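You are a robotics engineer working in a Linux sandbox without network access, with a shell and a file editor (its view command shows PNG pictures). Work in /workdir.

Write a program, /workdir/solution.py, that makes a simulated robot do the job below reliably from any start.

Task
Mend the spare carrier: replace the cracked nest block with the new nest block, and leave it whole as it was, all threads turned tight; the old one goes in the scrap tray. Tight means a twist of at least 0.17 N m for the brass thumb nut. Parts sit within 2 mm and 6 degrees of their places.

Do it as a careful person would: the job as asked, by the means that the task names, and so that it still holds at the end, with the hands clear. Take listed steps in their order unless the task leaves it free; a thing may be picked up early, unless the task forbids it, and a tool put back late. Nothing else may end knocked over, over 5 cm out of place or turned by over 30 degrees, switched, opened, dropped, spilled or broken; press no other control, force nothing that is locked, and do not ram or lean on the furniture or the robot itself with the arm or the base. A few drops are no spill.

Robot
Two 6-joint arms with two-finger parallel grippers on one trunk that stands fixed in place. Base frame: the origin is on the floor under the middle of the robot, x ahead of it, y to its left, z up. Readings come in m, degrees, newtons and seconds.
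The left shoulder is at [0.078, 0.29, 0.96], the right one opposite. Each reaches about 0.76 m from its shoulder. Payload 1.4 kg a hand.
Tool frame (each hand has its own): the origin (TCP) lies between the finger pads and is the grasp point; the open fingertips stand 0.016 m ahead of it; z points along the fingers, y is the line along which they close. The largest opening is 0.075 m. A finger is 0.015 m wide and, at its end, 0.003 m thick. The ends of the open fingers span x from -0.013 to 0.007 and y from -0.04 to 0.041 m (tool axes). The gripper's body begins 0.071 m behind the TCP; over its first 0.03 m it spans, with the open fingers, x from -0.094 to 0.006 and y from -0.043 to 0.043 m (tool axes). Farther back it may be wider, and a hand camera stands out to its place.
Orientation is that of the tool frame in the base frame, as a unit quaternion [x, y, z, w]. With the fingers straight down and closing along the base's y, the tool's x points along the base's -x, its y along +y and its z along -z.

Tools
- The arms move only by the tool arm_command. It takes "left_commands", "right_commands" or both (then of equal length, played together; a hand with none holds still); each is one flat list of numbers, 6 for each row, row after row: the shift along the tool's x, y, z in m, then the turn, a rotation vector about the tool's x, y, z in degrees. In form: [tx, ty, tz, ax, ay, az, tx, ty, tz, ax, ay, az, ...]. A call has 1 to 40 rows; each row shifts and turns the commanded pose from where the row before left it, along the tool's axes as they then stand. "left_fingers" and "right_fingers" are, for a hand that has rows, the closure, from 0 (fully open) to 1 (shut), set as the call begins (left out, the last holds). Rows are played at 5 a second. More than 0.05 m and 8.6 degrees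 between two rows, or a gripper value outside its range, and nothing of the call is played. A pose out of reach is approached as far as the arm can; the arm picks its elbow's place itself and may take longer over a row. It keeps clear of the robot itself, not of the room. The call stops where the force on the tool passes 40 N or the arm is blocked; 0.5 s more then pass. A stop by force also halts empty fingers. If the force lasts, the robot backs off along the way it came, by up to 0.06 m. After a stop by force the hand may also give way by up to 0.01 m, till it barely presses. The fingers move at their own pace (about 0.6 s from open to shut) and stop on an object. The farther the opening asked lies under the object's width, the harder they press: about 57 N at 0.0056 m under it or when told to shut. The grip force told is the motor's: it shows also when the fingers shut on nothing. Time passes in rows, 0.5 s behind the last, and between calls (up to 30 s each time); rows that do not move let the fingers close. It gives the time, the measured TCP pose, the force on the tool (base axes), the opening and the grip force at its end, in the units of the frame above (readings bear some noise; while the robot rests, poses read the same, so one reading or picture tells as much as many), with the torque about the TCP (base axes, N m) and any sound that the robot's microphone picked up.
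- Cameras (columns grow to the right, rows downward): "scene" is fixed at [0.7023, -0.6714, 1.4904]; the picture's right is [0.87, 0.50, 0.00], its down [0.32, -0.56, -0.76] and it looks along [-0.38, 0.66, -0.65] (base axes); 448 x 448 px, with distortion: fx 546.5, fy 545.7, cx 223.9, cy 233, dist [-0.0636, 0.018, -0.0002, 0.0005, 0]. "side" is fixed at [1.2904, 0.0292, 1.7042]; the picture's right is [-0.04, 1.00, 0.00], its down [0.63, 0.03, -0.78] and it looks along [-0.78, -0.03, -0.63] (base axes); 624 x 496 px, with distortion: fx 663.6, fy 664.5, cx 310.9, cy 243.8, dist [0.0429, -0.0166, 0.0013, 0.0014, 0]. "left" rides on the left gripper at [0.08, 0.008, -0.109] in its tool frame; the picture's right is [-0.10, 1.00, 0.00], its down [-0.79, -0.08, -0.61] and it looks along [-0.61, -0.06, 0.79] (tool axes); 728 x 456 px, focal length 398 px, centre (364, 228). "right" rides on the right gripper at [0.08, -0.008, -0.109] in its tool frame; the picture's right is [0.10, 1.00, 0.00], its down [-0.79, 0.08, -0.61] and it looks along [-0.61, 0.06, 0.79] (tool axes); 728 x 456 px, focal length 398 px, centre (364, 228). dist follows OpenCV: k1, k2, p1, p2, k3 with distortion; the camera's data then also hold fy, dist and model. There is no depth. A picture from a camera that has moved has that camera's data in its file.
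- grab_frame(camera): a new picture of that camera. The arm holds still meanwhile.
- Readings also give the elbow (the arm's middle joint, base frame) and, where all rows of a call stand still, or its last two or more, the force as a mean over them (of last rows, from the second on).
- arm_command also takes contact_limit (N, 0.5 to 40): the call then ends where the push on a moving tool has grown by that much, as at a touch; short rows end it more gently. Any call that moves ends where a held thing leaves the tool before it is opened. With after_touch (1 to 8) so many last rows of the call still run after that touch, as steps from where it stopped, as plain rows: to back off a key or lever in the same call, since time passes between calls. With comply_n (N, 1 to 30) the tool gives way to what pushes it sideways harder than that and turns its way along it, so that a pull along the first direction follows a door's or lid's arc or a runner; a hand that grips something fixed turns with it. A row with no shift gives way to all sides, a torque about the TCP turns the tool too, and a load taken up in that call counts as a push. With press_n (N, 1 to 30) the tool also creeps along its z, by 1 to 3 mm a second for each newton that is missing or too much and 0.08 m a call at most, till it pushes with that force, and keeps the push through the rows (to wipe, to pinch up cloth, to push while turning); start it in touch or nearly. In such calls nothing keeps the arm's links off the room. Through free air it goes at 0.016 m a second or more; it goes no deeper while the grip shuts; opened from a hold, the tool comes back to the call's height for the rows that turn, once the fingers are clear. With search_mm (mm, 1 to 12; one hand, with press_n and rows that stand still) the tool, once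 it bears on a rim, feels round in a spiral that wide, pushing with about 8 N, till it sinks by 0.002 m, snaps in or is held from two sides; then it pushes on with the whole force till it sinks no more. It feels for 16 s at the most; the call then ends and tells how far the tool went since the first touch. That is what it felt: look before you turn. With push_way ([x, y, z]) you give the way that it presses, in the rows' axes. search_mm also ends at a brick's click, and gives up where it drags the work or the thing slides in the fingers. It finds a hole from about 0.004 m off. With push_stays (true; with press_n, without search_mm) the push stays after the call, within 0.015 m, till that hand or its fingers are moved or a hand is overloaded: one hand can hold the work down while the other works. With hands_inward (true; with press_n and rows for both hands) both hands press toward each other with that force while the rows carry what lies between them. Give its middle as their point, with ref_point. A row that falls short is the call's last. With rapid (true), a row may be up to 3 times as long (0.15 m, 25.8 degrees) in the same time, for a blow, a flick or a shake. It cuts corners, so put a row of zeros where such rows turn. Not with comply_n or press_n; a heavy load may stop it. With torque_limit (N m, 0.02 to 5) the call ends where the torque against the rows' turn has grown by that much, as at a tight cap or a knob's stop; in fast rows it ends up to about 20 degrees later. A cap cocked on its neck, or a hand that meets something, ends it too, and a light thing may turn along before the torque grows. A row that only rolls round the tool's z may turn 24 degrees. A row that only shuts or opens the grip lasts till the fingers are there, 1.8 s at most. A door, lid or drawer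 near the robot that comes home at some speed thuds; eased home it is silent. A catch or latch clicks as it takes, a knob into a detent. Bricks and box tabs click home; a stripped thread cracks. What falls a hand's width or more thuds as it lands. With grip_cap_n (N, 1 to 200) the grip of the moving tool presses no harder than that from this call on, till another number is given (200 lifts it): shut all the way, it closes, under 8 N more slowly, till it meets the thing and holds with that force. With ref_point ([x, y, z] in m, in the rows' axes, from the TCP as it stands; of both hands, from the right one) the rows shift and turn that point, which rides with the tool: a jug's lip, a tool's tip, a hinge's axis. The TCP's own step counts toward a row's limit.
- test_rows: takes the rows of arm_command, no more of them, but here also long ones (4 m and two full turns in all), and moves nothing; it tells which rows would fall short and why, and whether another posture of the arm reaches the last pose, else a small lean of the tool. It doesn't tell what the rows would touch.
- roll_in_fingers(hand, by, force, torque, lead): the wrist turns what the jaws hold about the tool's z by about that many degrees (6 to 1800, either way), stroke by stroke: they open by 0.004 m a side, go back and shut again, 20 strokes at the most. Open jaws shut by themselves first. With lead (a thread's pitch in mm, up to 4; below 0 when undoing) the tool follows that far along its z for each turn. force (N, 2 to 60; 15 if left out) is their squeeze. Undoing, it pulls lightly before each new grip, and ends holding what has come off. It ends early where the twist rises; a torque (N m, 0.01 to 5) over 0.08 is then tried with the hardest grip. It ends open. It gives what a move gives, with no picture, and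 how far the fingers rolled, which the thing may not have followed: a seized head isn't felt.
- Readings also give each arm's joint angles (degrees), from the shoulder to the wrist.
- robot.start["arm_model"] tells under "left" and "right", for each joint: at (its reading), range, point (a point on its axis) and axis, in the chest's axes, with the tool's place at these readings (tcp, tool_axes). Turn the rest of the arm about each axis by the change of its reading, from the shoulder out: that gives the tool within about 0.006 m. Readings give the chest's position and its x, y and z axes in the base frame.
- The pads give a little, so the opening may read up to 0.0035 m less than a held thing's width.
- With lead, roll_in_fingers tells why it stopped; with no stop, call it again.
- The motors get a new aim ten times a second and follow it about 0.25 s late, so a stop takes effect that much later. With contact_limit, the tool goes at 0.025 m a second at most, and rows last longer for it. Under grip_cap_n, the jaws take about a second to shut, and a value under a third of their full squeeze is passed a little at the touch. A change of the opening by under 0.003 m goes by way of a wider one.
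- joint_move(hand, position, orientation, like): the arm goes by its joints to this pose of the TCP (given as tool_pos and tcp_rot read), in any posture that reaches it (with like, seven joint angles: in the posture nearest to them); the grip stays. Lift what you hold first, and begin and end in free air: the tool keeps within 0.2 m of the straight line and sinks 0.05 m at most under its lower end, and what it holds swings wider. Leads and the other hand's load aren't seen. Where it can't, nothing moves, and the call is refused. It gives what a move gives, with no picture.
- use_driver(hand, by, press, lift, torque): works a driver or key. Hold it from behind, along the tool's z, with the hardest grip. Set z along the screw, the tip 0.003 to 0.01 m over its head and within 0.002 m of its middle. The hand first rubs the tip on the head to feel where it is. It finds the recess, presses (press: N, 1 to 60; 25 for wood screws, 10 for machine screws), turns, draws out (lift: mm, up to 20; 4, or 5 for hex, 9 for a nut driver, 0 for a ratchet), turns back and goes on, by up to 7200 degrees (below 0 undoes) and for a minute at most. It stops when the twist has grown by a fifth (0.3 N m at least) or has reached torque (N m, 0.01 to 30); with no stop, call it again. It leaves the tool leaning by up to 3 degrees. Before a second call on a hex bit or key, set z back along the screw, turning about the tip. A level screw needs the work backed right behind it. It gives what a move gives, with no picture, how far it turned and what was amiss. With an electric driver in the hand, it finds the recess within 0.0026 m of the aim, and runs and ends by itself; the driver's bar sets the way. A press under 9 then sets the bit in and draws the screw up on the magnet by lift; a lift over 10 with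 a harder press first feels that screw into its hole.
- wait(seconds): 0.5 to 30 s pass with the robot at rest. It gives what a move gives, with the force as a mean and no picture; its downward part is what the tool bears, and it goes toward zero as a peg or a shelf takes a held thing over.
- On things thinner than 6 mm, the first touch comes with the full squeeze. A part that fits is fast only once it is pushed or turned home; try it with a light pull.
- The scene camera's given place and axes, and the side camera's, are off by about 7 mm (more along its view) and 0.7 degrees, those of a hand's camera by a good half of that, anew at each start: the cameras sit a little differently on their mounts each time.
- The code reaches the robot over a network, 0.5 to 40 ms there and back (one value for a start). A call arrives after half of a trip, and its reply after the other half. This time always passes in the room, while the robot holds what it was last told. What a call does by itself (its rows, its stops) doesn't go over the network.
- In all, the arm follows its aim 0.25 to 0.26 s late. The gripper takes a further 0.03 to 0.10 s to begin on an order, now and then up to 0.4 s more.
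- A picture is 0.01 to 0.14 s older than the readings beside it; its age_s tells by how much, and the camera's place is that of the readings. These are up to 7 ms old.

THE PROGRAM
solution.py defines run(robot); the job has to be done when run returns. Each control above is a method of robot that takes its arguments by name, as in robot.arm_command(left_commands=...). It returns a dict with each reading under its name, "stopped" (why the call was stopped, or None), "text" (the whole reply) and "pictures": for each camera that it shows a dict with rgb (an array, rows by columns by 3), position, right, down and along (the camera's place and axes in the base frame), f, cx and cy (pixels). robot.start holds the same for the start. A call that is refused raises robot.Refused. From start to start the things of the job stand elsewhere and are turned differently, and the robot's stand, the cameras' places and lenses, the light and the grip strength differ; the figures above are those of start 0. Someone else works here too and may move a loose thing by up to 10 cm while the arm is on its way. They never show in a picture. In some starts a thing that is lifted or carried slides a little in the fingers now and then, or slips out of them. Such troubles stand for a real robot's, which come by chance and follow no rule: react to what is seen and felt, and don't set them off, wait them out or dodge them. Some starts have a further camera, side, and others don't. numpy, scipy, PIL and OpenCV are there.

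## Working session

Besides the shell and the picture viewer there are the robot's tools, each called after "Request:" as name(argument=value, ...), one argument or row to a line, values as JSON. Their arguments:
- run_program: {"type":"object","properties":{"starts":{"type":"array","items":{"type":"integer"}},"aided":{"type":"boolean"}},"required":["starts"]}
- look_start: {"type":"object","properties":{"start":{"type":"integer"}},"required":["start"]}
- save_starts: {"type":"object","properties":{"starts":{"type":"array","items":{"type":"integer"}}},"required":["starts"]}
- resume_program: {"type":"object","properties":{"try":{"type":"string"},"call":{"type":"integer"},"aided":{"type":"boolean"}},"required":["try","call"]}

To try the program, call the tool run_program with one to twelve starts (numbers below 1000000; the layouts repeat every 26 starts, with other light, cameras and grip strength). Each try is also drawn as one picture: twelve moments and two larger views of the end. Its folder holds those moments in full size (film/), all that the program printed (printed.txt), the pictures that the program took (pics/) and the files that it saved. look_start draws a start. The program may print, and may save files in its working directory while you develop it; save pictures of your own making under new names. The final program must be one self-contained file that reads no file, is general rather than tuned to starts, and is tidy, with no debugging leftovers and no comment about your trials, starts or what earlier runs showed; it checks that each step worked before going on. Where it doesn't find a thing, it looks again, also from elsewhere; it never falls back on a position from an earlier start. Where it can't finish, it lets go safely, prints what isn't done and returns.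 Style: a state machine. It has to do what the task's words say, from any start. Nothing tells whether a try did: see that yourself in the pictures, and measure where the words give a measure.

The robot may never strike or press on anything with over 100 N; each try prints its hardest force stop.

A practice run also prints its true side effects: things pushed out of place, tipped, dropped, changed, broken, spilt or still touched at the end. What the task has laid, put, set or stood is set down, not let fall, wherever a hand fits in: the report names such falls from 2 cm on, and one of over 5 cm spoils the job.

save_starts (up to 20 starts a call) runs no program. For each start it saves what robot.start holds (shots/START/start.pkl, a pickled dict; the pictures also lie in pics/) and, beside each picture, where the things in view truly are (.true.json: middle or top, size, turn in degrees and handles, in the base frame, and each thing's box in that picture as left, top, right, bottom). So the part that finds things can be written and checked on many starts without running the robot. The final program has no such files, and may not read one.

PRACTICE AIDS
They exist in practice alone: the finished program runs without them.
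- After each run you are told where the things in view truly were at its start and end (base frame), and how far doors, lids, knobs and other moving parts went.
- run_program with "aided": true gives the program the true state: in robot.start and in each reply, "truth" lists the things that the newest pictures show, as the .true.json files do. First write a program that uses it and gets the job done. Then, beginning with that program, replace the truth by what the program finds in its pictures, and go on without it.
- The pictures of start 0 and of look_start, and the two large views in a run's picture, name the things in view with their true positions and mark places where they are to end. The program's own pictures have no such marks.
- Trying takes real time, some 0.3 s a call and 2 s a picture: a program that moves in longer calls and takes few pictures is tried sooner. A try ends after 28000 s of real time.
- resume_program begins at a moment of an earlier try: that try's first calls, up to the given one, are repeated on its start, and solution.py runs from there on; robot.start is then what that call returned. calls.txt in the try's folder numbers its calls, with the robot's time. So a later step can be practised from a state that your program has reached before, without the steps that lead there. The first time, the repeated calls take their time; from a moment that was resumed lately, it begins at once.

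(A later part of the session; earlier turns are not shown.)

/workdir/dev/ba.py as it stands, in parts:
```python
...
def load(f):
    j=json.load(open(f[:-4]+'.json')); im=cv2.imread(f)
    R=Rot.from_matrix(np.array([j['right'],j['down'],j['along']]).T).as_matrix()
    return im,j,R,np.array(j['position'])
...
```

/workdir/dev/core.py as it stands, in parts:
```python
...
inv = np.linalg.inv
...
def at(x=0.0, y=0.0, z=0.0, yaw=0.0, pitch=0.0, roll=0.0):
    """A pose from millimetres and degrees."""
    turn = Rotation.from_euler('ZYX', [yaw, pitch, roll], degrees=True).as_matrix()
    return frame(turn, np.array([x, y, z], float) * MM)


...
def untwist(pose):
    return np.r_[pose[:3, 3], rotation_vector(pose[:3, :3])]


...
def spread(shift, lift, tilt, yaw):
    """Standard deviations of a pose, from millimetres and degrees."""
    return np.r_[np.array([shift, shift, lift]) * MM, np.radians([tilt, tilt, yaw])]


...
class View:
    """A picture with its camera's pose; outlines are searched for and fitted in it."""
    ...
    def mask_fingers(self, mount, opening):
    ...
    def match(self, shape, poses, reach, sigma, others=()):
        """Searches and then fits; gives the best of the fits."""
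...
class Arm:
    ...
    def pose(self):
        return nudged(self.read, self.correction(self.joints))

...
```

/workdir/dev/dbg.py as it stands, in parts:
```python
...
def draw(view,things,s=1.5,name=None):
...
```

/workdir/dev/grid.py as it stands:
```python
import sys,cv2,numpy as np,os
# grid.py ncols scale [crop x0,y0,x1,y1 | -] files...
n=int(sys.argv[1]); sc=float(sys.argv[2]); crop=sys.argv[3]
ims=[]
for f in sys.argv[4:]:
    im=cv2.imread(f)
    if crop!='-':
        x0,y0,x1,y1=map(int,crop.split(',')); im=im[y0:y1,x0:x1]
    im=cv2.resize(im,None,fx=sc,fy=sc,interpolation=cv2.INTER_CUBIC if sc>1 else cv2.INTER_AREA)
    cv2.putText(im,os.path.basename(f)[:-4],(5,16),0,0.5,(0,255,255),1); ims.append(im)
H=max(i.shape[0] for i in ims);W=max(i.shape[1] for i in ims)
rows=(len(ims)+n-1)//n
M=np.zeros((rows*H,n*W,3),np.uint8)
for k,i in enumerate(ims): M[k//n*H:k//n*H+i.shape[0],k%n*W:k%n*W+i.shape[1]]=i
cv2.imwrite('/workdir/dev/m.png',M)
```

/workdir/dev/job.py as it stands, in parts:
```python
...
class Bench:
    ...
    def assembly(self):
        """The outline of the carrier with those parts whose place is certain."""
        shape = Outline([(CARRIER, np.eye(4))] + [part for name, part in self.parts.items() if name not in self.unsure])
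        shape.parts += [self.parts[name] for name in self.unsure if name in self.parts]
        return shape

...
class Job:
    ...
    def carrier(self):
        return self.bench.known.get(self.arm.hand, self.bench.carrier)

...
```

Request:
run_program(
  starts=[1],
)

```text
start 1: the program ran to its end; ended at 419 s after 312 calls; force stops 0; side effects: none; picture: runs/015_start1/film.png
truly, at the start (base frame, m): new nest block middle [0.364, 0.239, 0.819], turned 179.0 degrees; strap clamp middle [0.368, 0.112, 0.838], turned -90.0 degrees; strap clamp middle [0.368, 0.008, 0.838], turned -90.0 degrees; brass thumb nut middle [0.368, 0.112, 0.851], turned -90.0 degrees; brass thumb nut middle [0.368, 0.008, 0.851], turned -90.0 degrees; cracked nest block middle [0.368, 0.06, 0.836], turned -90.0 degrees; scrap tray top [0.368, -0.15, 0.804], turned -90.0 degrees; scrap tray middle [0.368, -0.15, 0.816], turned -90.0 degrees; spare carrier middle [0.368, 0.06, 0.828], turned -90.0 degrees; spare part tray middle [0.382, 0.284, 0.804], turned -91.0 degrees; timer dial middle [0.544, -0.03, 0.859], turned to -60.0 degrees (shut -60.0, open 60.0); emergency stop button middle [0.56, 0.278, 0.881], slid to 0.0 (shut 0.0, open 0.007); start button middle [0.542, -0.125, 0.853], slid to -0.0 (shut 0.0, open 0.003); feed button middle [0.544, 0.345, 0.855], slid to -0.0 (shut 0.0, open 0.003); green pass box middle [0.58, 0.175, 0.817], turned -88.0 degrees; return button middle [0.544, 0.398, 0.855], slid to -0.0 (shut 0.0, open 0.003)
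truly, at the end (base frame, m): new nest block middle [0.316, 0.059, 0.836], turned -88.0 degrees; strap clamp middle [0.365, 0.112, 0.828], turned -1.0 degrees; strap clamp middle [0.367, 0.009, 0.828], turned -176.0 degrees; brass thumb nut middle [0.365, 0.113, 0.856], turned -19.0 degrees; brass thumb nut middle [0.367, 0.009, 0.856], turned -29.0 degrees; cracked nest block middle [0.373, -0.151, 0.818], turned -91.0 degrees; scrap tray top [0.368, -0.15, 0.804], turned -90.0 degrees; spare part tray middle [0.382, 0.284, 0.804], turned -91.0 degrees; test button middle [0.542, 0.495, 0.843], slid to -0.0 (shut 0.0, open 0.003); return button middle [0.544, 0.398, 0.855], slid to -0.0 (shut 0.0, open 0.003); store button middle [0.542, 0.528, 0.843], slid to -0.0 (shut 0.0, open 0.003); feed button middle [0.544, 0.345, 0.855], slid to -0.0 (shut 0.0, open 0.003); nest switch middle [0.595, 0.4, 0.861], turned to 0.0 degrees (shut 0.0, open 90.0); emergency stop button middle [0.56, 0.278, 0.881], slid to 0.0 (shut 0.0, open 0.007); scrap tray middle [0.368, -0.15, 0.816], turned -90.0 degrees
truly, parts that move: timer dial turns from -60 (shut) to 60 (open) degrees: -60 at the start, -60 to -60 on the way, -60 at the end; emergency stop button slides from 0 (shut) to 7 (open) mm: 0 at the start, 0 to 0 on the way, 0 at the end; start button slides from 0 (shut) to 3 (open) mm: -0 at the start, -0 to -0 on the way, -0 at the end; feed button slides from 0 (shut) to 3 (open) mm: -0 at the start, -0 to -0 on the way, -0 at the end; return button slides from 0 (shut) to 3 (open) mm: -0 at the start, -0 to -0 on the way, -0 at the end; test button slides from 0 (shut) to 3 (open) mm: -0 at the start, -0 to -0 on the way, -0 at the end; store button slides from 0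 (shut) to 3 (open) mm: -0 at the start, -0 to -0 on the way, -0 at the end; nest switch turns from 0 (shut) to 90 (open) degrees: 0 at the start, 0 to 0 on the way, 0 at the end
0.2] in hand [  12.1    0.6   27.     0.7 -151.6    1.1]
   [268] see left C [366.6  66.8] 0.9 tip [ 4.3 -0.5 19. ] F [ 0.5 -2.5 10. ] op 43.5
   [268] held rel [-1.4 -0.1  1.8  0.3  0.3 -0.2] in hand [  12.1    0.6   27.     0.7 -151.5    1.1]
   [270] settle miss [0.  0.6 0.5 0.2 0.  0.1] F [ 1.7 -3.6 -1.6]
   [271] see left C [366.4  66.9] 1.0 tip [ 5.5 -0.8 29.5] F [ 1.7 -3.6 -1.6] op 43.5
   [271] held rel [-0.1 -0.5 12.3 -0.2 -0.1 -0.2] in hand [  12.2    0.6   26.9    0.7 -151.5    1.1]
   [273] see left C [366.4  67. ] 1.1 tip [ 4.3  0.1 18.9] F [-1.7 -2.   8.2] op 43.5
   [273] held rel [-1.4  0.5  1.7  0.1  0.3 -0.2] in hand [  12.2    0.6   27.     0.7 -151.5    1.1]
   [275] see left C [366.4  67. ] 1.1 tip [ 4.3 -0.1 18.9] F [-0.8 -0.3  8.9] op 43.5
   [275] held rel [-1.5  0.3  1.7  0.3  0.5 -0.2] in hand [  12.2    0.6   27.     0.7 -151.5    1.1]
   [277] see left C [366.3  67. ] 1.1 tip [ 4.3 -0.5 19. ] F [-1.3  0.4  8.5] op 43.5
   [277] held rel [-1.4 -0.1  1.7  0.2  0.3 -0.3] in hand [  12.2    0.6   27.     0.7 -151.4    1. ]
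   [279] settle miss [ 0.1  0.4 -0.7  0.1 -0.1  0.2] F [-0.7 -0.7 -2. ]
   [280] see left C [366.3  67.1] 1.1 tip [ 5.2 -0.7 30.7] F [-0.7 -0.7 -2. ] op 43.5
   [280] held rel [-0.5 -0.4 13.5 -0.1  0.  -0.3] in hand [  12.2    0.6   26.9    0.7 -151.5    1.1]
   [285] settle miss [0.1 0.1 0.3 0.2 0.3 0.1] F [-1.6  0.7  0.9]
   [286] see left C [366.1  67. ] 1.2 tip [ 6.1  0.  28. ] F [-1.6  0.7  0.9] op 43.5
   [286] held rel [ 0.5  0.3 10.8 -0.3 -0.4 -0.1] in hand [  12.2    0.6   26.9    0.7 -151.5    1.1]
   [292] settle miss [ 0.4 -0.2 -0.5 -0.5 -0.7  0.3] F [-0.4  0.1 -2.5]
   [293] see left C [366.2  67. ] 1.2 tip [ 4.8 -0.2 31.1] F [-0.4  0.1 -2.5] op 43.5
   [293] held rel [-1.3  0.3 14.   0.6  1.2 -0.3] in hand [  12.3    0.6   26.8    0.7 -151.     1.1]
   [299] settle miss [-0.4 -0.2 -0.5 -0.4  0.1 -0. ] F [ 1.5 -1.9 -1. ]
   [300] see left C [366.1  66.9] 1.1 tip [ 6.4  0.4 28.1] F [ 1.5 -1.9 -1. ] op 43.5
   [300] held rel [ 0.7  0.8 10.9  0.4  0.   0.1] in hand [  12.3    0.6   26.8    0.7 -150.9    1.1]
   [302] settle miss [-0.4 -0.   0.3 -0.2 -0.1 -0. ] F [ 1.6 -1.8 -1.7]
   [303] see left C [365.9  66.7] 1.1 tip [ 6.4  0.  27.6] F [ 1.6 -1.8 -1.7] op 43.5
   [303] held rel [ 0.7  0.4 10.4  0.2  0.1  0. ] in hand [  12.3    0.6   26.8    0.7 -150.9    1.1]
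seat: the new block does not go on to the pins
Not done: seat the new block; clamp it and tighten the nuts.
== end call 312 clock 419 real 874
```

```bash
cd /workdir; cut -c1-150 runs/015_start1/printed.txt | head -230
```

```text
== survey end 1 brown call 0 clock 0 real 1
== loosen end 1 brown call 3 clock 6 real 9
   plan_turns ('left', 10, -140.0, 75.0)
   [5] see left C [370.9  65.1] 1.7 tip [  9.1 -20.4  85.7] F [-7.   3.5 -1. ] op 75.1
   [8] see left C [370.4  64.8] 0.7 tip [-4.4 53.2 50.5] F [0.1 0.1 1.3] op 38.9
   [10] see left C [370.2  63.8] 0.3 tip [-0.4 54.3 54.9] F [ 6.9 -3.   0.1] op 38.9
   [12] see left C [370.2  63.4] 0.1 tip [-1.1 54.3 52.7] F [-5.   3.8 -1.6] op 38.9
   [12] nut 1 rise 0.15
   [14] settle miss [ 0.2 -0.8  1.3 -0.6 -0.6  0.2] F [-4.9  2.7 -0.4]
   [15] settle miss [-0.1  0.2  0.6 -0.3 -0.3 -0. ] F [0.4 0.8 3.3]
   [16] jaws 0 -> 22.9 tip [ 0.2 52.  25.8] F [-1.9  1.8  2.8]
   [20] settle miss [ 0.8 -1.  -0.6 -0.3 -0.1  0.1] F [-6.8  3.9 -1.1]
   [21] jaws 0 -> 22.6 tip [-0.8 51.7 29.4] F [-4.5  3.3  0.2]
   [28] settle miss [-0.8  0.3 -1.2 -0.3 -0.4 -0.1] F [-5.6  2.  -0.7]
   [29] jaws 0 -> 22.9 tip [-0.1 52.7 30.4] F [-7.5  3.5 -1. ]
   [32] see left C [370.2  63.4] 0.1 tip [ 0.6 52.  31. ] F [-2.5  1.4 -1. ] op 38.9
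   [32] nut 1 rise 1.86
   [34] settle miss [-0.1  0.2 -0.1 -0.2 -0.2  0. ] F [-5.3  2.7 -0.6]
   [35] jaws 0 -> 22.9 tip [-0.7 51.9 29.8] F [-3.9  2.4  0.1]
   [39] settle miss [-0.8  0.4  0.4 -0.1 -0.3  0.1] F [-5.   3.1 -1.1]
   [40] jaws 0 -> 23.2 tip [-0.4 52.3 30.1] F [-4.9  1.5  0.1]
   [44] settle miss [ 0.7 -1.4  0.3 -0.1 -0.4  0.1] F [-5.4  3.2 -1.1]
   [45] jaws 0 -> 22.9 tip [-0.8 51.8 30.7] F [-4.5  3.5 -0.1]
   [48] see left C [370.   63.3] 0.1 tip [ 0.9 50.7 32.7] F [-3.5  2.4 -1. ] op 38.9
   [48] nut 1 rise 3.63
   [50] settle miss [-1.1  0.2 -0.9  0.1 -0.   0.3] F [-0.3  0.5  0.6]
   [51] jaws 0 -> 22.6 tip [-0.1 52.4 32.3] F [-0.5  1.3  2.5]
   [55] settle miss [-0.1  1.  -0.2 -0.1  0.   0.1] F [ 6.3 -2.4 -1. ]
   [56] jaws 0 -> 22.6 tip [-0.6 51.  32.9] F [ 6.4 -2.5 -1.3]
   [61] settle miss [-0.4  0.4 -0.7 -0.3 -0.4  0.1] F [-2.4  1.4  0.7]
   [62] jaws 0 -> 22.6 tip [-0.  52.5 33.5] F [-2.7  1.9 -0.3]
   [65] see left C [370.   63.9] 0.3 tip [-0.1 52.  34.4] F [ 1.9 -1.6 -2.1] op 38.6
   [65] nut 1 rise 5.41
== swing_out end 1 brown call 66 clock 107 real 224
   [69] see left C [370.3  63.7] 0.0 tip [ 1.1 73.2 55.3] F [ 3.7 -1.3  1. ] op 32.5
   [69] strap 1 [0.7 9.8]
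   [69] nut 1 rise 5.35
   [73] settle miss [ 0.3  0.7 -0.5  0.   0.1 -0.1] F [ 6.  -1.3 -0.1]
   [74] see left C [370.4  63.5] -0.0 tip [-0.6 79.7 32.5] F [ 6.  -1.3 -0.1] op 32.5
   [78] settle miss [ 0.2 -0.2  1.   0.5 -0.5 -0.4] F [-3.1 -0.2  1.8]
   [79] jaws 0 -> 19.1 tip [-0.6 72.1 20. ] F [-2.3 -0.2 -0.2]
   [81] see left C [369.9  63.2] -0.1 tip [-1.1 72.4 25.8] F [ 0.4  0.  -7.3] op 19.1
   [83] see left C [369.1  63.3] 0.0 tip [-20.8  53.1  24.3] F [-3.2  4.4 -1. ] op 19.1
   [84] settle miss [ 0.5 -0.8  1.  -0.3 -0.4  0.3] F [-3.6  4.8 -1. ]
   [85] settle miss [-0.8  0.9  0.4 -0.5 -0.5  0. ] F [-1.3  1.7  7.6]
   [88] see left C [368.2  63.6] 0.5 tip [-17.4  49.   55.3] F [-0.8 -1.  -3.5] op 31.0
   [88] strap 1 [87.3  0.4]
== loosen end -1 brown call 88 clock 134 real 281
   plan_turns ('left', 10, -155.0, 65.0)
   [91] see left C [367.1  63.9] 0.5 tip [  2.2 -52.4  47.8] F [-5.   5.7 -1.3] op 39.1
   [93] see left C [367.1  63.5] 0.7 tip [ -3.6 -52.7  52.2] F [ 7.3 -5.3  0. ] op 39.1
   [95] see left C [366.3  63.3] 0.4 tip [  0.7 -51.4  53.9] F [-5.8  6.9 -0.8] op 39.1
   [95] nut -1 rise 0.14
   [96] settle miss [-0.5  0.  -2.6  0.1 -0.1 -0.2] F [-1.2  0.8  2.9]
   [97] settle miss [-0.3  1.5  1.6 -0.1 -0.2  0.5] F [ 0.8 -0.1  2.1]
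   [98] jaws 0 -> 22.9 tip [ -0.2 -52.1  25.8] F [-0.7  1.9  3.8]
   [103] settle miss [ 0.1  0.4 -0.2 -0.2  0.   0.2] F [-6.5  5.4 -0.6]
   [104] jaws 0 -> 22.6 tip [ -0.4 -52.   30. ] F [-4.8  6.4  0.4]
   [110] settle miss [-0.9  0.8  0.1 -0.1 -0.3  0. ] F [ 0.5 -0.2  2.3]
   [111] jaws 0 -> 22.9 tip [ -0.1 -51.8  28.9] F [ 1.  -0.6  3.8]
   [114] see left C [366.3  63.5] 0.5 tip [ -1.5 -53.5  28.9] F [-3.   3.  -0.6] op 38.9
   [114] nut -1 rise 2.15
   [116] settle miss [ 0.8 -0.   0.1  0.  -0.2  0.1] F [-1.3  1.3  0.7]
   [117] jaws 0 -> 22.9 tip [ -0.9 -53.   29.9] F [ 2.  -0.3  2. ]
   [120] settle miss [-0.4 -1.9  1.3 -0.2 -0.1 -1.8] F [-7.   3.5  0.1]
   [121] jaws 0 -> 22.6 tip [  0.7 -51.3  29.4] F [-6.8  6.   0.3]
   [124] settle miss [-0.3 -0.6  0.2 -0.4  0.1 -1.1] F [-7.5  6.7 -1.9]
   [125] jaws 0 -> 22.9 tip [  0.5 -51.7  30.1] F [-4.9  3.3  0.8]
   [128] see left C [366.3  63.6] 0.5 tip [ -2.7 -51.9  31.2] F [-3.6  4.4 -1.6] op 38.9
   [128] nut -1 rise 4.02
   [130] settle miss [-0.4 -0.1  0.6 -0.  -0.1 -0.1] F [-1.9  0.8 -0.7]
   [131] jaws 0 -> 22.9 tip [ -0.1 -51.8  31.1] F [-1.5  0.6  1.1]
   [135] settle miss [ 1.1 -0.2  0.9 -0.5 -0.2  0.2] F [-5.4  5.3 -1.2]
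   [136] jaws 0 -> 22.6 tip [ -0.4 -52.1  32.1] F [-4.1  4.1  0.9]
   [141] settle miss [ 1.2  0.   0.6 -0.3 -0.  -0.1] F [-3.3  4.2 -2.1]
   [142] jaws 0 -> 22.9 tip [ -0.1 -53.   33.1] F [-3.5  2.8  0.4]
   [145] see left C [366.6  63.8] 0.7 tip [  0.5 -52.4  33.4] F [ 2.5 -4.1 -0.6] op 38.9
   [145] nut -1 rise 5.25
== swing_out end -1 brown call 146 clock 231 real 452
   [149] see right C [362.4  65.7] 2.4 tip [-1.4 16.2 76.7] F [-7.9 -7.6 -2.7] op 75.1
   [152] see right C [362.2  67. ] 2.0 tip [  0.2 -79.8  49.7] F [ 5.7  3.5 -0.1] op 32.8
   [152] strap -1 [0.4 9.4]
   [152] nut -1 rise 5.39
   [155] settle miss [ 1.   0.5 -0.2  0.1  0.   0.1] F [4.4 3.4 0.4]
   [156] see right C [362.3  66.8] 2.0 tip [ -1.1 -80.4  32.1] F [4.4 3.4 0.4] op 32.8
   [161] settle miss [-0.   2.6  4.2  0.5 -0.5  0. ] F [ 1.8 -3.2  4.8]
   [162] jaws 0 -> 19.1 tip [ -1.5 -74.7  16.1] F [-0.5 -4.2  3.4]
   [164] see right C [361.1  67.5] 2.2 tip [ -0.7 -76.9  21.8] F [ 2.4  0.4 -7.4] op 19.1
   [166] see right C [361.   67.1] 1.8 tip [-25.4 -53.5  21.2] F [-3.2 -7.5 -1.2] op 19.1
   [169] settle miss [ 3.2  2.9  3.5  0.6 -0.9 -0.1] F [-4.  -5.7 -2.3]
   [172] settle miss [ 3.2  1.3  0.7  1.5 -1.  -0.4] F [-4.3 -7.1 -0.4]
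   [175] see right C [362.2  66.7] 1.7 tip [-19.2 -47.5  54.5] F [ 0.1  1.3 -4.5] op 31.0
   [175] strap -1 [87.3  0.3]
== pick end -1 brown call 175 clock 263 real 514
   [176] tray_near (array([ 371.3, -159. ,  800. ]), np.float64(1.7))
   plan_pick ('right', 28, np.float64(1.7412144872444306), True)
   [179] see right C [361.   67.4] 2.1 tip [ 8.7  4.3 58.9] F [-4.5 -6.2 -1.5] op 58.0
   [184] settle miss [ 0.4 -0.3 -0.6  0.4 -0.2  0.1] F [-2.7 -3.2 -0.2]
   [185] see right C [362.   66.6] 2.1 tip [ 0.9  2.8 36.5] F [-2.7 -3.2 -0.2] op 58.0
   [189] settle miss [-0.9  0.6  0.7  0.2 -0.2  0.5] F [-3.5 -2.7  0.1]
   [190] jaws 0 -> 43.5 tip [ 5.   0.1 17.6] F [-1.4  0.9 -0.1]
   [191] settle miss [ 0.  0.  0. -0.  0. -0.] F [ 0.2  0.5 -4.4]
== scrap end -1 brown call 191 clock 278 real 543
   [193] held rel [   0.9 -225.8   25.6    0.1    0.4   -2.1] in hand [  12.2   -0.1   25.4   -1.2 -151.2    0.3]
   [193] tray_near (array([ 366.8, -145.5,  800. ]), np.float64(0.7))
   [200] block_near brown (array([ 368.1, -145.2,  803.7]), 'rel', array([  -1.8, -211.9,  -18.3,   -0.3,    0.8,   -2. ]))
== pick end -1 yellow call 200 clock 292 real 576
   [201] block_near yellow (array([367.1, 225.2, 801. ]), 'rel', array([ 11.1, 158.3, -21. ,  -3.7,  -3.5, -92.1]))
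   [205] block_near yellow (array([364.1, 243.8, 802.5]), 'rel', array([  8.8, 176.9, -19.5,   0.5,   0.4, -93.5]))
   plan_pick ('left', 28, np.float64(-91.34801283161178), np.True_)
   [208] block_near yellow (array([363.2, 243.4, 801.9]), 'rel', array([  7.9, 176.6, -20.1,   0.3,   0.8, -93.3]))
   [212] settle miss [ 1.   0.4 -0.3 -0.  -0.4  0.4] F [-1.7 -0.7  0.5]
   [213] block_near yellow (array([363.1, 241.4, 802.3]), 'rel', array([  7.7, 174.6, -19.7,   0.3,   0.6, -93.8]))
   [217] settle miss [-0.6  0.2  2.   0.1 -0.2 -0.1] F [-1.3  0.2  2.1]
   [218] jaws 0 -> 43.5 tip [ -1.3 174.7  -3.8] F [-0.3 -0.4  3.8]
   [219] settle miss [ 0. -0.  0.  0. -0. -0.] F [ 0.   0.4 -4.2]
== seat end -1 yellow call 219 clock 314 real 614
seat: the carrier is not where it was last seen
== pick end -1 yellow call 225 clock 326 real 643
   [228] block_near yellow (array([313.8,  66.6, 820. ]), 'rel', array([-48.1,   1.7,  -2. ,  -0.4,   0.3,  -1.3]))
   plan_pick ('left', 28, np.float64(0.8587971880824105), np.True_)
   [230] see left C [368.7  66.5] 0.1 tip [ 7.1 -9.9 92.1] F [-6.5  3.7 -3.2] op 75.1
   [233] block_near yellow (array([315.6,  65. , 823.8]), 'rel', array([-53. ,  -1.4,   1.8,   0.2,  -0.9,   0.8]))
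   [235] settle miss [ 0.5 -1.3  0.8 -0.5 -0.3  0.1] F [0.3 1.1 1.4]
   [236] block_near yellow (array([314.3,  65.4, 823.2]), 'rel', array([-54.3,  -1. ,   1.2,   0.7,  -0.7,   0.8]))
   [238] settle miss [-1.2 -0.3  1.3 -0.1  0.2 -0.2] F [-2.   5.7 -0.8]
   [239] jaws 0 -> 43.5 tip [-49.1  -0.9  18.8] F [-2.7  2.9 -0.1]
   [240] settle miss [ 0.  0.  0.  0.  0. -0.] F [ 1.4  1.1 -4.3]
== seat end -1 yellow call 240 clock 340 real 670
   [242] see left C [367.4  66.2] 0.5 tip [-47.2   4.5  33.6] F [ 2.8 -3.2 -1.7] op 43.5
   [242] held rel [-52.7   5.   16.4   0.4  -0.7  -0.5] in hand [  12.2    0.6   26.9    0.7 -151.7    1.1]
   [244] settle miss [ 0.7  0.5  0.2 -0.2 -0.3  0.2] F [-3.8  3.9 -1.2]
   [248] settle miss [ 1.   0.2  0.8 -0.2 -0.5  0.3] F [-4.6  1.9 -1.8]
   [249] see left C [367.   66.8] 0.9 tip [ 2.3 -1.9 31.6] F [-4.6  1.9 -1.8] op 43.5
   [249] held rel [-3.8 -1.5 14.5 -0.1  1.6 -0.9] in hand [  12.1    0.6   27.     0.7 -151.7    1.2]
   [253] settle miss [ 0.3  0.3  0.6 -0.   0.1  0. ] F [-1.6  1.8  1.3]
   [254] see left C [366.5  66.3] 1.0 tip [ 6.3  0.8 27.4] F [-1.6  1.8  1.3] op 43.5
   [254] held rel [ 0.7  1.1 10.2 -0.  -0.1 -0.3] in hand [  12.1    0.6   27.     0.7 -151.7    1.1]
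   [261] settle miss [ 0.7 -0.3 -0.4 -0.3 -0.3  0.1] F [-2.6  2.  -2. ]
   [262] see left C [366.4  66.3] 0.9 tip [ 5.  -0.1 27.8] F [-2.6  2.  -2. ] op 43.5
   [262] held rel [-0.7  0.2 10.6  0.2  0.4  0.1] in hand [  12.1    0.6   27.     0.7 -151.7    1.2]
   [264] see left C [366.1  66.2] 0.8 tip [ 4.1  0.1 18.9] F [ 0.3 -0.1  9.9] op 43.5
   [264] held rel [-1.6  0.5  1.7  0.4  0.7  0.1] in hand [  12.1    0.6   27.     0.7 -151.7    1.1]
   [266] see left C [366.4  66.4] 0.9 tip [ 4.2 -0.3 19. ] F [-0.2 -0.3 10.3] op 43.5
   [266] held rel [-1.4  0.1  1.8  0.2  0.2 -0.2] in hand [  12.1    0.6   27.     0.7 -151.6    1.1]
   [268] see left C [366.6  66.8] 0.9 tip [ 4.3 -0.5 19. ] F [ 0.5 -2.5 10. ] op 43.5
   [268] held rel [-1.4 -0.1  1.8  0.3  0.3 -0.2] in hand [  12.1    0.6   27.     0.7 -151.5    1.1]
   [270] settle miss [0.  0.6 0.5 0.2 0.  0.1] F [ 1.7 -3.6 -1.6]
   [271] see left C [366.4  66.9] 1.0 tip [ 5.5 -0.8 29.5] F [ 1.7 -3.6 -1.6] op 43.5
   [271] held rel [-0.1 -0.5 12.3 -0.2 -0.1 -0.2] in hand [  12.2    0.6   26.9    0.7 -151.5    1.1]
   [273] see left C [366.4  67. ] 1.1 tip [ 4.3  0.1 18.9] F [-1.7 -2.   8.2] op 43.5
   [273] held rel [-1.4  0.5  1.7  0.1  0.3 -0.2] in hand [  12.2    0.6   27.     0.7 -151.5    1.1]
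   [275] see left C [366.4  67. ] 1.1 tip [ 4.3 -0.1 18.9] F [-0.8 -0.3  8.9] op 43.5
   [275] held rel [-1.5  0.3  1.7  0.3  0.5 -0.2] in hand [  12.2    0.6   27.     0.7 -151.5    1.1]
   [277] see left C [366.3  67. ] 1.1 tip [ 4.3 -0.5 19. ] F [-1.3  0.4  8.5] op 43.5
   [277] held rel [-1.4 -0.1  1.7  0.2  0.3 -0.3] in hand [  12.2    0.6   27.     0.7 -151.4    1. ]
   [279] settle miss [ 0.1  0.4 -0.7  0.1 -0.1  0.2] F [-0.7 -0.7 -2. ]
   [280] see left C [366.3  67.1] 1.1 tip [ 5.2 -0.7 30.7] F [-0.7 -0.7 -2. ] op 43.5
   [280] held rel [-0.5 -0.4 13.5 -0.1  0.  -0.3] in hand [  12.2    0.6   26.9    0.7 -151.5    1.1]
   [285] settle miss [0.1 0.1 0.3 0.2 0.3 0.1] F [-1.6  0.7  0.9]
   [286] see left C [366.1  67. ] 1.2 tip [ 6.1  0.  28. ] F [-1.6  0.7  0.9] op 43.5
   [286] held rel [ 0.5  0.3 10.8 -0.3 -0.4 -0.1] in hand [  12.2    0.6   26.9    0.7 -151.5    1.1]
   [292] settle miss [ 0.4 -0.2 -0.5 -0.5 -0.7  0.3] F [-0.4  0.1 -2.5]
   [293] see left C [366.2  67. ] 1.2 tip [ 4.8 -0.2 31.1] F [-0.4  0.1 -2.5] op 43.5
   [293] held rel [-1.3  0.3 14.   0.6  1.2 -0.3] in hand [  12.3    0.6   26.8    0.7 -151.     1.1]
   [299] settle miss [-0.4 -0.2 -0.5 -0.4  0.1 -0. ] F [ 1.5 -1.9 -1. ]
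   [300] see left C [366.1  66.9] 1.1 tip [ 6.4  0.4 28.1] F [ 1.5 -1.9 -1. ] op 43.5
   [300] held rel [ 0.7  0.8 10.9  0.4  0.   0.1] in hand [  12.3    0.6   26.8    0.7 -150.9    1.1]
   [302] settle miss [-0.4 -0.   0.3 -0.2 -0.1 -0. ] F [ 1.6 -1.8 -1.7]
   [303] see left C [365.9  66.7] 1.1 tip [ 6.4  0.  27.6] F [ 1.6 -1.8 -1.7] op 43.5
   [303] held rel [ 0.7  0.4 10.4  0.2  0.1  0. ] in hand [  12.3    0.6   26.8    0.7 -150.9    1.1]
seat: the new block does not go on to the pins
Not done: seat the new block; clamp it and tighten the nuts.
== end call 312 clock 419 real 874
```

View /workdir/runs/015_start1/film.png

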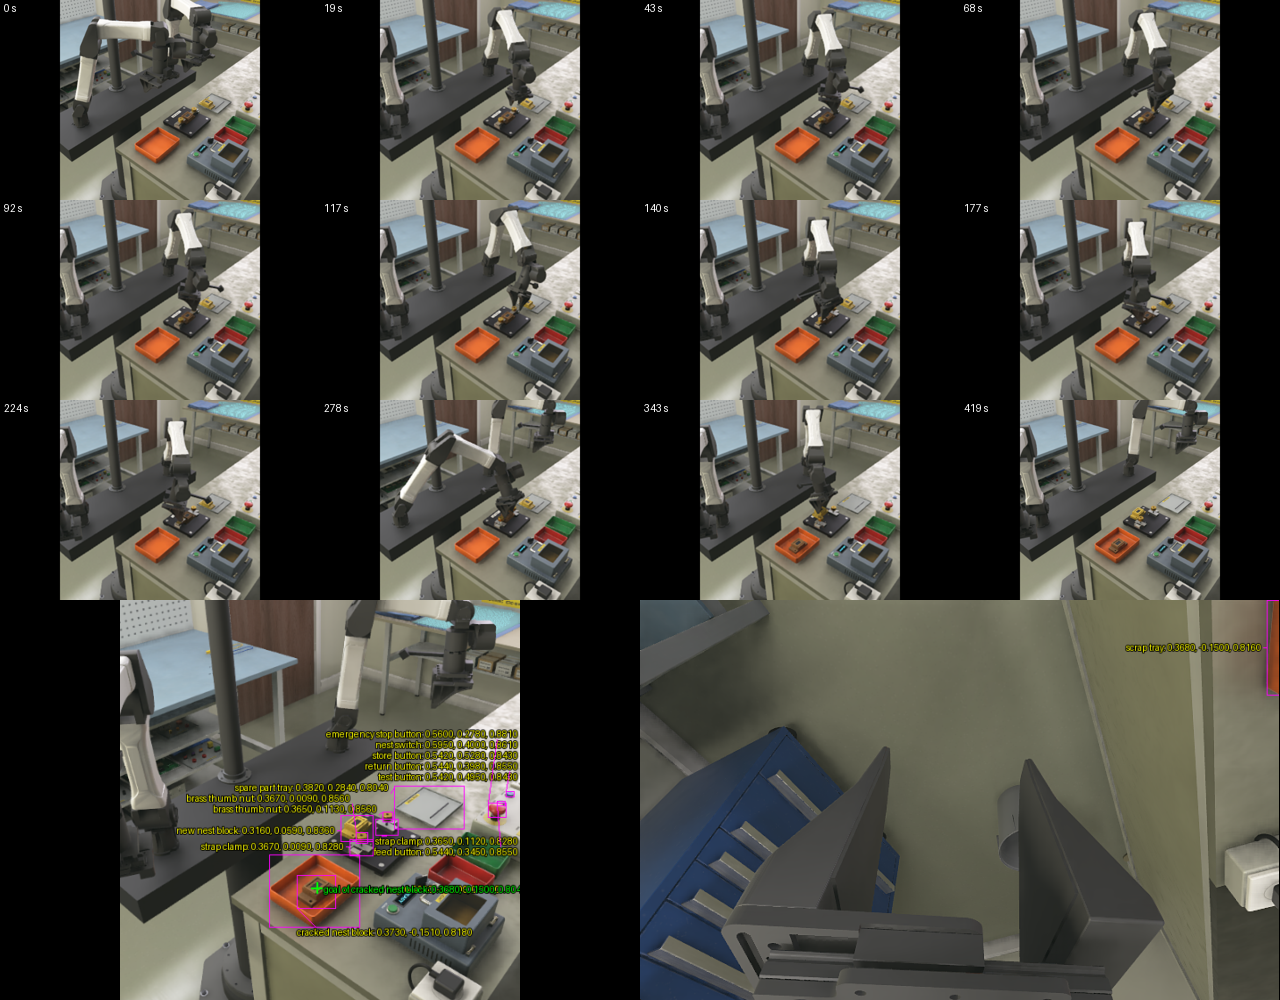

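```bash
cd /workdir/runs/015_start1; ls | tr '\n' ' '; ls pics | tr '\n' ' '; cd /workdir; python3 dev/grid.py 2 1 - runs/015_start1/h0264.jpg runs/015_start1/v0264.jpg runs/015_start1/v0242.jpg runs/015_start1/v0230.jpg; sed -n 218,228p runs/015_start1/calls.txt | cut -c1-200
```

```text
b0200.jpg b0201.jpg b0205.jpg b0208.jpg b0213.jpg b0228.jpg b0233.jpg b0236.jpg calls.txt ck0.pkl ck146.pkl ck175.pkl ck191.pkl ck200.pkl ck219.pkl ck225.pkl ck240.pkl ck3.pkl ck66.pkl ck88.pkl film film.png h0193.jpg h0242.jpg h0249.jpg h0254.jpg h0262.jpg h0264.jpg h0266.jpg h0268.jpg h0271.jpg h0273.jpg h0275.jpg h0277.jpg h0280.jpg h0286.jpg h0293.jpg h0300.jpg h0303.jpg pics printed.txt solution.py t0176.jpg t0193.jpg v0005.jpg v0008.jpg v0010.jpg v0012.jpg v0032.jpg v0048.jpg v0065.jpg v0069.jpg v0074.jpg v0081.jpg v0083.jpg v0088.jpg v0091.jpg v0093.jpg v0095.jpg v0114.jpg v0128.jpg v0145.jpg v0149.jpg v0152.jpg v0156.jpg v0164.jpg v0166.jpg v0175.jpg v0179.jpg v0185.jpg v0230.jpg v0242.jpg v0249.jpg v0254.jpg v0262.jpg v0264.jpg v0266.jpg v0268.jpg v0271.jpg v0273.jpg v0275.jpg v0277.jpg v0280.jpg v0286.jpg v0293.jpg v0300.jpg v0303.jpg 000_left.json 000_left.png 000_right.json 000_right.png 000_scene.json 000_scene.png 000_side.json 000_side.png 004_scene.json 004_scene.png 007_left.json 007_left.png 010_left.json 010_left.png 013_left.json 013_left.png 015_left.json 015_left.png 040_left.json 040_left.png 060_left.json 060_left.png 082_left.json 082_left.png 087_left.json 087_left.png 092_left.json 092_left.png 100_left.json 100_left.png 103_left.json 103_left.png 109_left.json 109_left.png 113_left.json 113_left.png 115_left.json 115_left.png 117_left.json 117_left.png 139_left.json 139_left.png 156_left.json 156_left.png 175_left.json 175_left.png 180_right.json 180_right.png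 183_right.json 183_right.png 187_right.json 187_right.png 196_right.json 196_right.png 198_right.json 198_right.png 207_right.json 207_right.png 208_scene.json 208_scene.png 211_right.json 211_right.png 217_right.json 217_right.png 226_right.json 226_right.png 233_right.json 233_right.png 234_scene.json 234_scene.png 238_left.json 238_left.png 241_left.json 241_left.png 246_left.json 246_left.png 255_left.json 255_left.png 263_left.json 263_left.png 265_left.json 265_left.png 268_left.json 268_left.png 271_left.json 271_left.png 277_left.json 277_left.png 285_left.json 285_left.png 290_left.json 290_left.png 298_left.json 298_left.png 300_left.json 300_left.png 303_left.json 303_left.png 305_left.json 305_left.png 308_left.json 308_left.png 310_left.json 310_left.png 312_left.json 312_left.png 314_left.json 314_left.png 317_left.json 317_left.png 324_left.json 324_left.png 331_left.json 331_left.png 338_left.json 338_left.png 341_left.json 341_left.png 218 311.6 s arm_command
219 313.9 s arm_command
220 319.3 s arm_command
221 319.4 s grab_frame
222 322.3 s arm_command
223 323.6 s arm_command
224 324.6 s arm_command
225 326.1 s arm_command
226 327.0 s arm_command
227 328.4 s arm_command
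228 328.4 s grab_frame
```

View /workdir/dev/m.png

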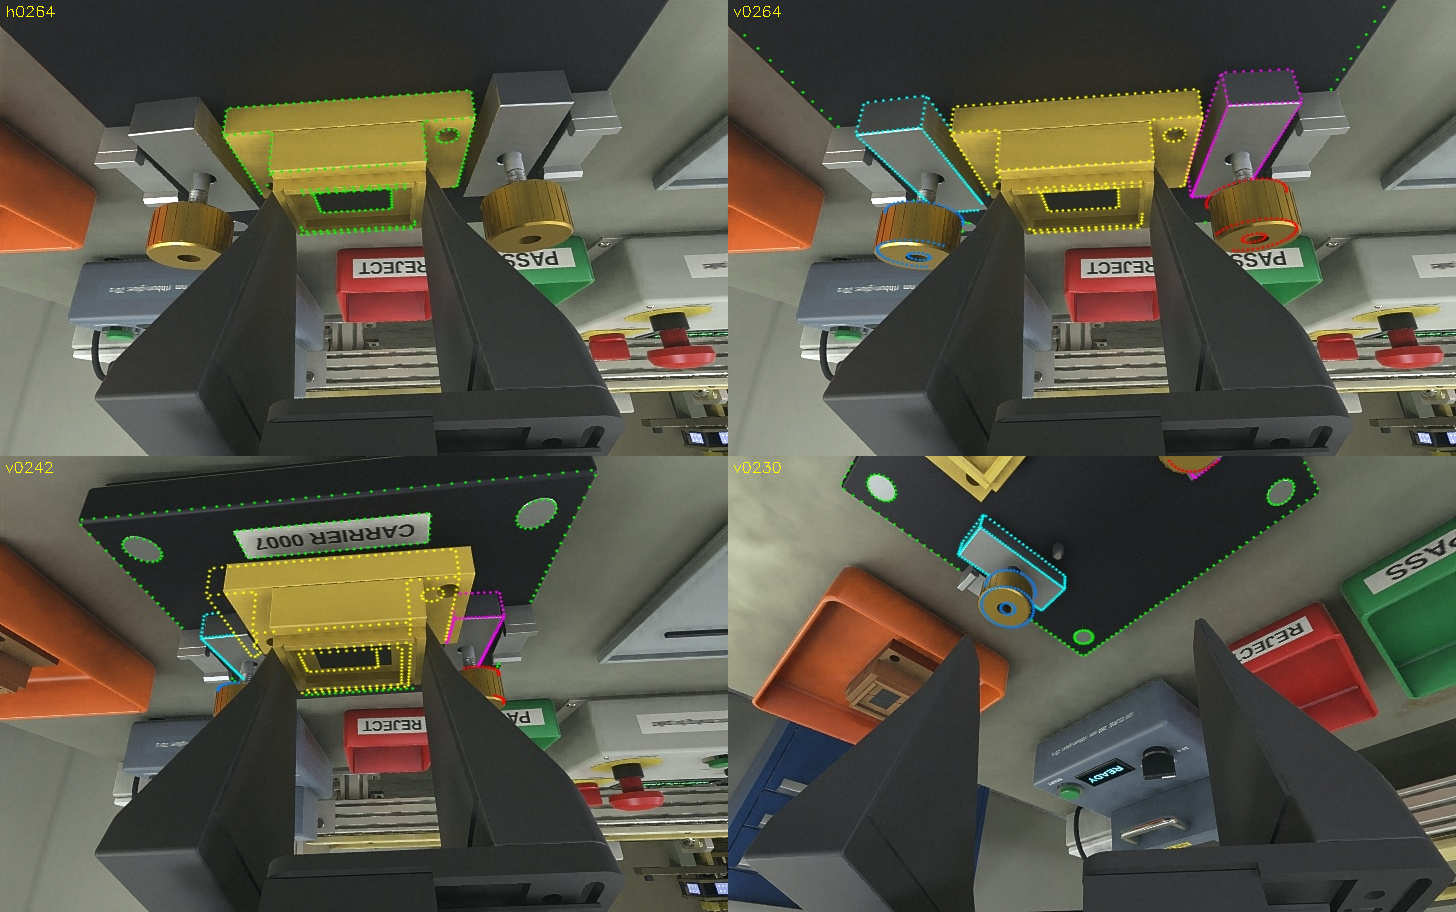

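```bash
cd /workdir; python3 dev/grid.py 2 1 - runs/015_start1/pics/263_left.png runs/015_start1/pics/290_left.png runs/015_start1/b0213.jpg runs/015_start1/pics/233_right.png; cat runs/015_start1/pics/263_left.json
```

```text
{"position": [0.2486, 0.127, 1.0196], "right": [0.7013, 0.7127, -0.0162], "down": [0.4592, -0.4341, 0.775], "along": [0.5454, -0.5509, -0.6317], "f": 398.4, "cx": 364.0, "cy": 228.0, "age_s": 0.042}
```

View /workdir/dev/m.png

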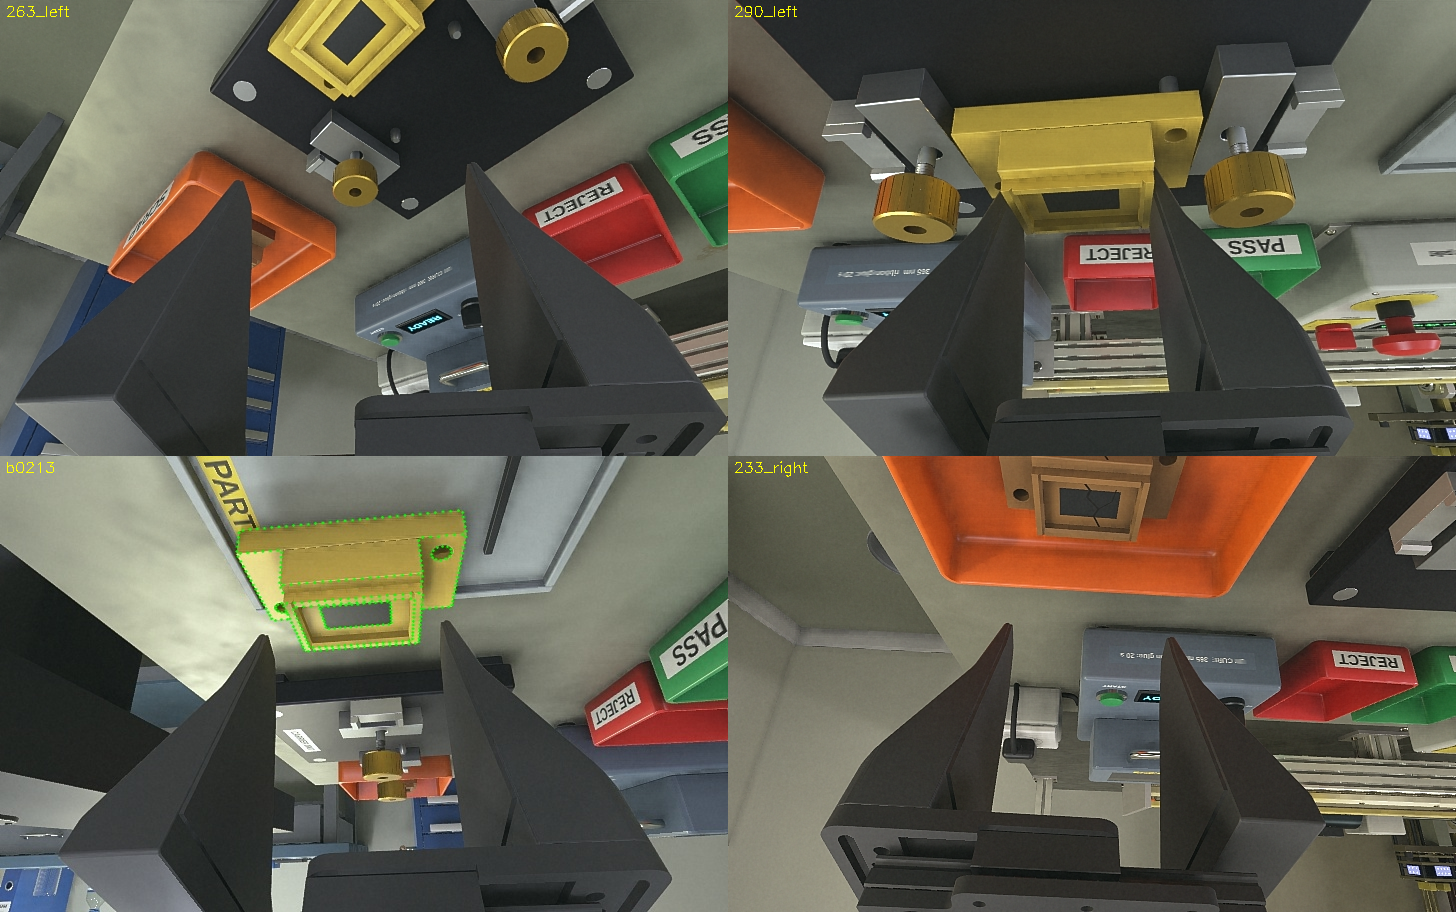

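```bash
cd /workdir; python3 dev/grid.py 2 1 - runs/015_start1/pics/255_left.png runs/015_start1/pics/277_left.png; cat runs/015_start1/pics/255_left.json
```

```text
{"position": [0.1831, 0.0653, 0.9233], "right": [0.031, 0.9995, 0.0081], "down": [0.4341, -0.0208, 0.9006], "along": [0.9003, -0.0245, -0.4345], "f": 398.4, "cx": 364.0, "cy": 228.0, "age_s": 0.047}
```

View /workdir/dev/m.png

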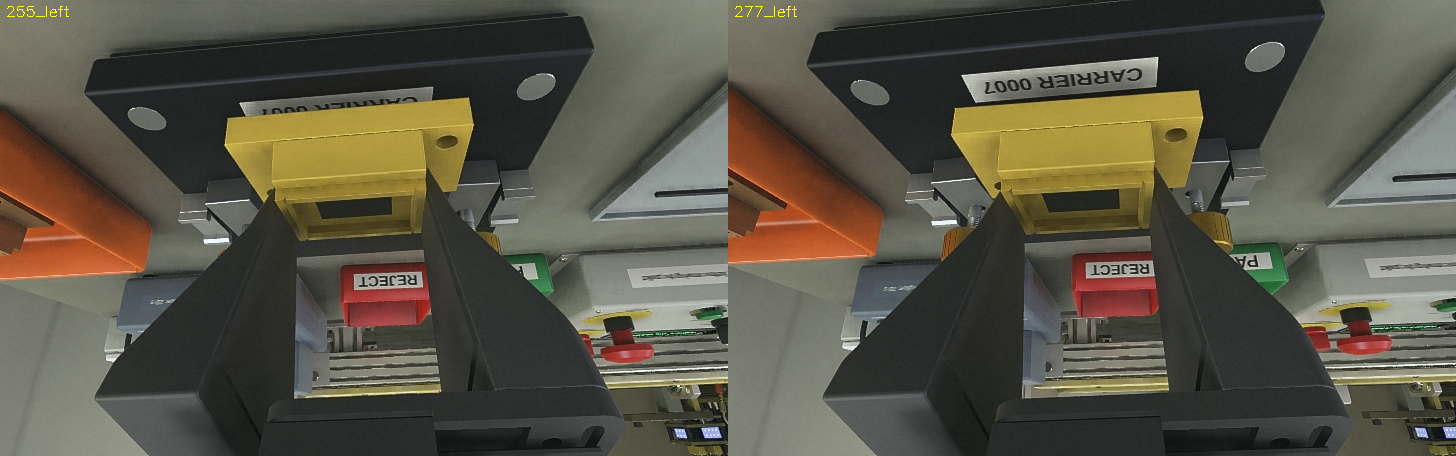

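```bash
cd /workdir; df -h . | tail -1; cat > dev/off.py <<'EOF'
import sys; sys.path.append('/workdir/dev')
import json,glob
from PIL import Image
from job import *; from dbg import *
def pic(run,name):
    d=json.load(open(f'/workdir/runs/{run}/pics/{name}.json')); d['rgb']=np.array(Image.open(f'/workdir/runs/{run}/pics/{name}.png').convert('RGB')); return d
def ck(run,n): return pickle.load(open(f'/workdir/runs/{run}/ck{n}.pkl','rb'))
def crop(view,things,box,s):
    im=draw(view,things,s); x0,y0,x1,y1=box; return im[int(y0*s):int(y1*s),int(x0*s):int(x1*s)]
EOF
cat > dev/t.py <<'EOF'
from off import *
R='015_start1'; j=ck(R,240); b=j.bench; arm=j.arms['left']
print(b.parts.keys(),b.unsure,[ (k,mm(untwist(v[1]))) for k,v in b.parts.items()])
b.unsure=set()
ims=[]
for name,op in (('263_left',75),('265_left',75),('268_left',58),('271_left',58),('285_left',43.5),('290_left',43.5)):
    v=View(pic(R,name)); v.pose=v.pose@inv(arm.nominal_mount)@arm.mount; v.mask_fingers(arm.mount,op)
    poses=[b.carrier@at(z=z,yaw=y) for y in range(-12,13,3) for z in (-15,-5,5,15)]
    P,sh,c=v.match(b.assembly(),poses,46,spread(20,15,4,5)); print(name,mm(untwist(P)),sh,c)
    pickle.dump((name,op,inv(v.pose)@P),open(f'/tmp/{name}.pkl','wb'))
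    im=draw(v,[(b.assembly(),P)],1); ims.append(im)
cv2.imwrite('/workdir/dev/m.png',np.vstack([np.hstack(ims[i:i+2]) for i in (0,2,4)]))
EOF
cd dev; python3 t.py
```

```text
/dev/vda        252G  1.8G   80G   3% /
dict_keys([('strap', 1), ('nut', 1), ('strap', -1), ('nut', -1)]) {('nut', 1), ('nut', -1)} [(('strap', 1), array([ 0. , 52. ,  0.4,  0. ,  0. , 87.3])), (('nut', 1), array([ 0. , 52. , 27.3,  0. ,  0. ,  0. ])), (('strap', -1), array([  0. , -52. ,   0.3,   0. ,   0. ,  92.7])), (('nut', -1), array([  0. , -52. ,  27.4,   0. ,   0. ,   0. ]))]
263_left [357.9  60.4 821.4  -1.6   2.1   2.1] 0.7408906882591093 494
265_left [360.3  58.3 822.9  -1.7   1.6   3. ] 0.7241379310344828 377
268_left [365.7  57.6 822.9  -2.5   0.5   3.6] 0.48672566371681414 452
271_left [365.   57.7 820.1  -2.1   0.7   2.9] 0.47790055248618785 362
285_left [363.8  57.6 823.1  -2.    1.9   3.3] 0.39828693790149894 467
290_left [360.   59.8 825.6  -0.7   0.8   2.6] 0.37916666666666665 480
```

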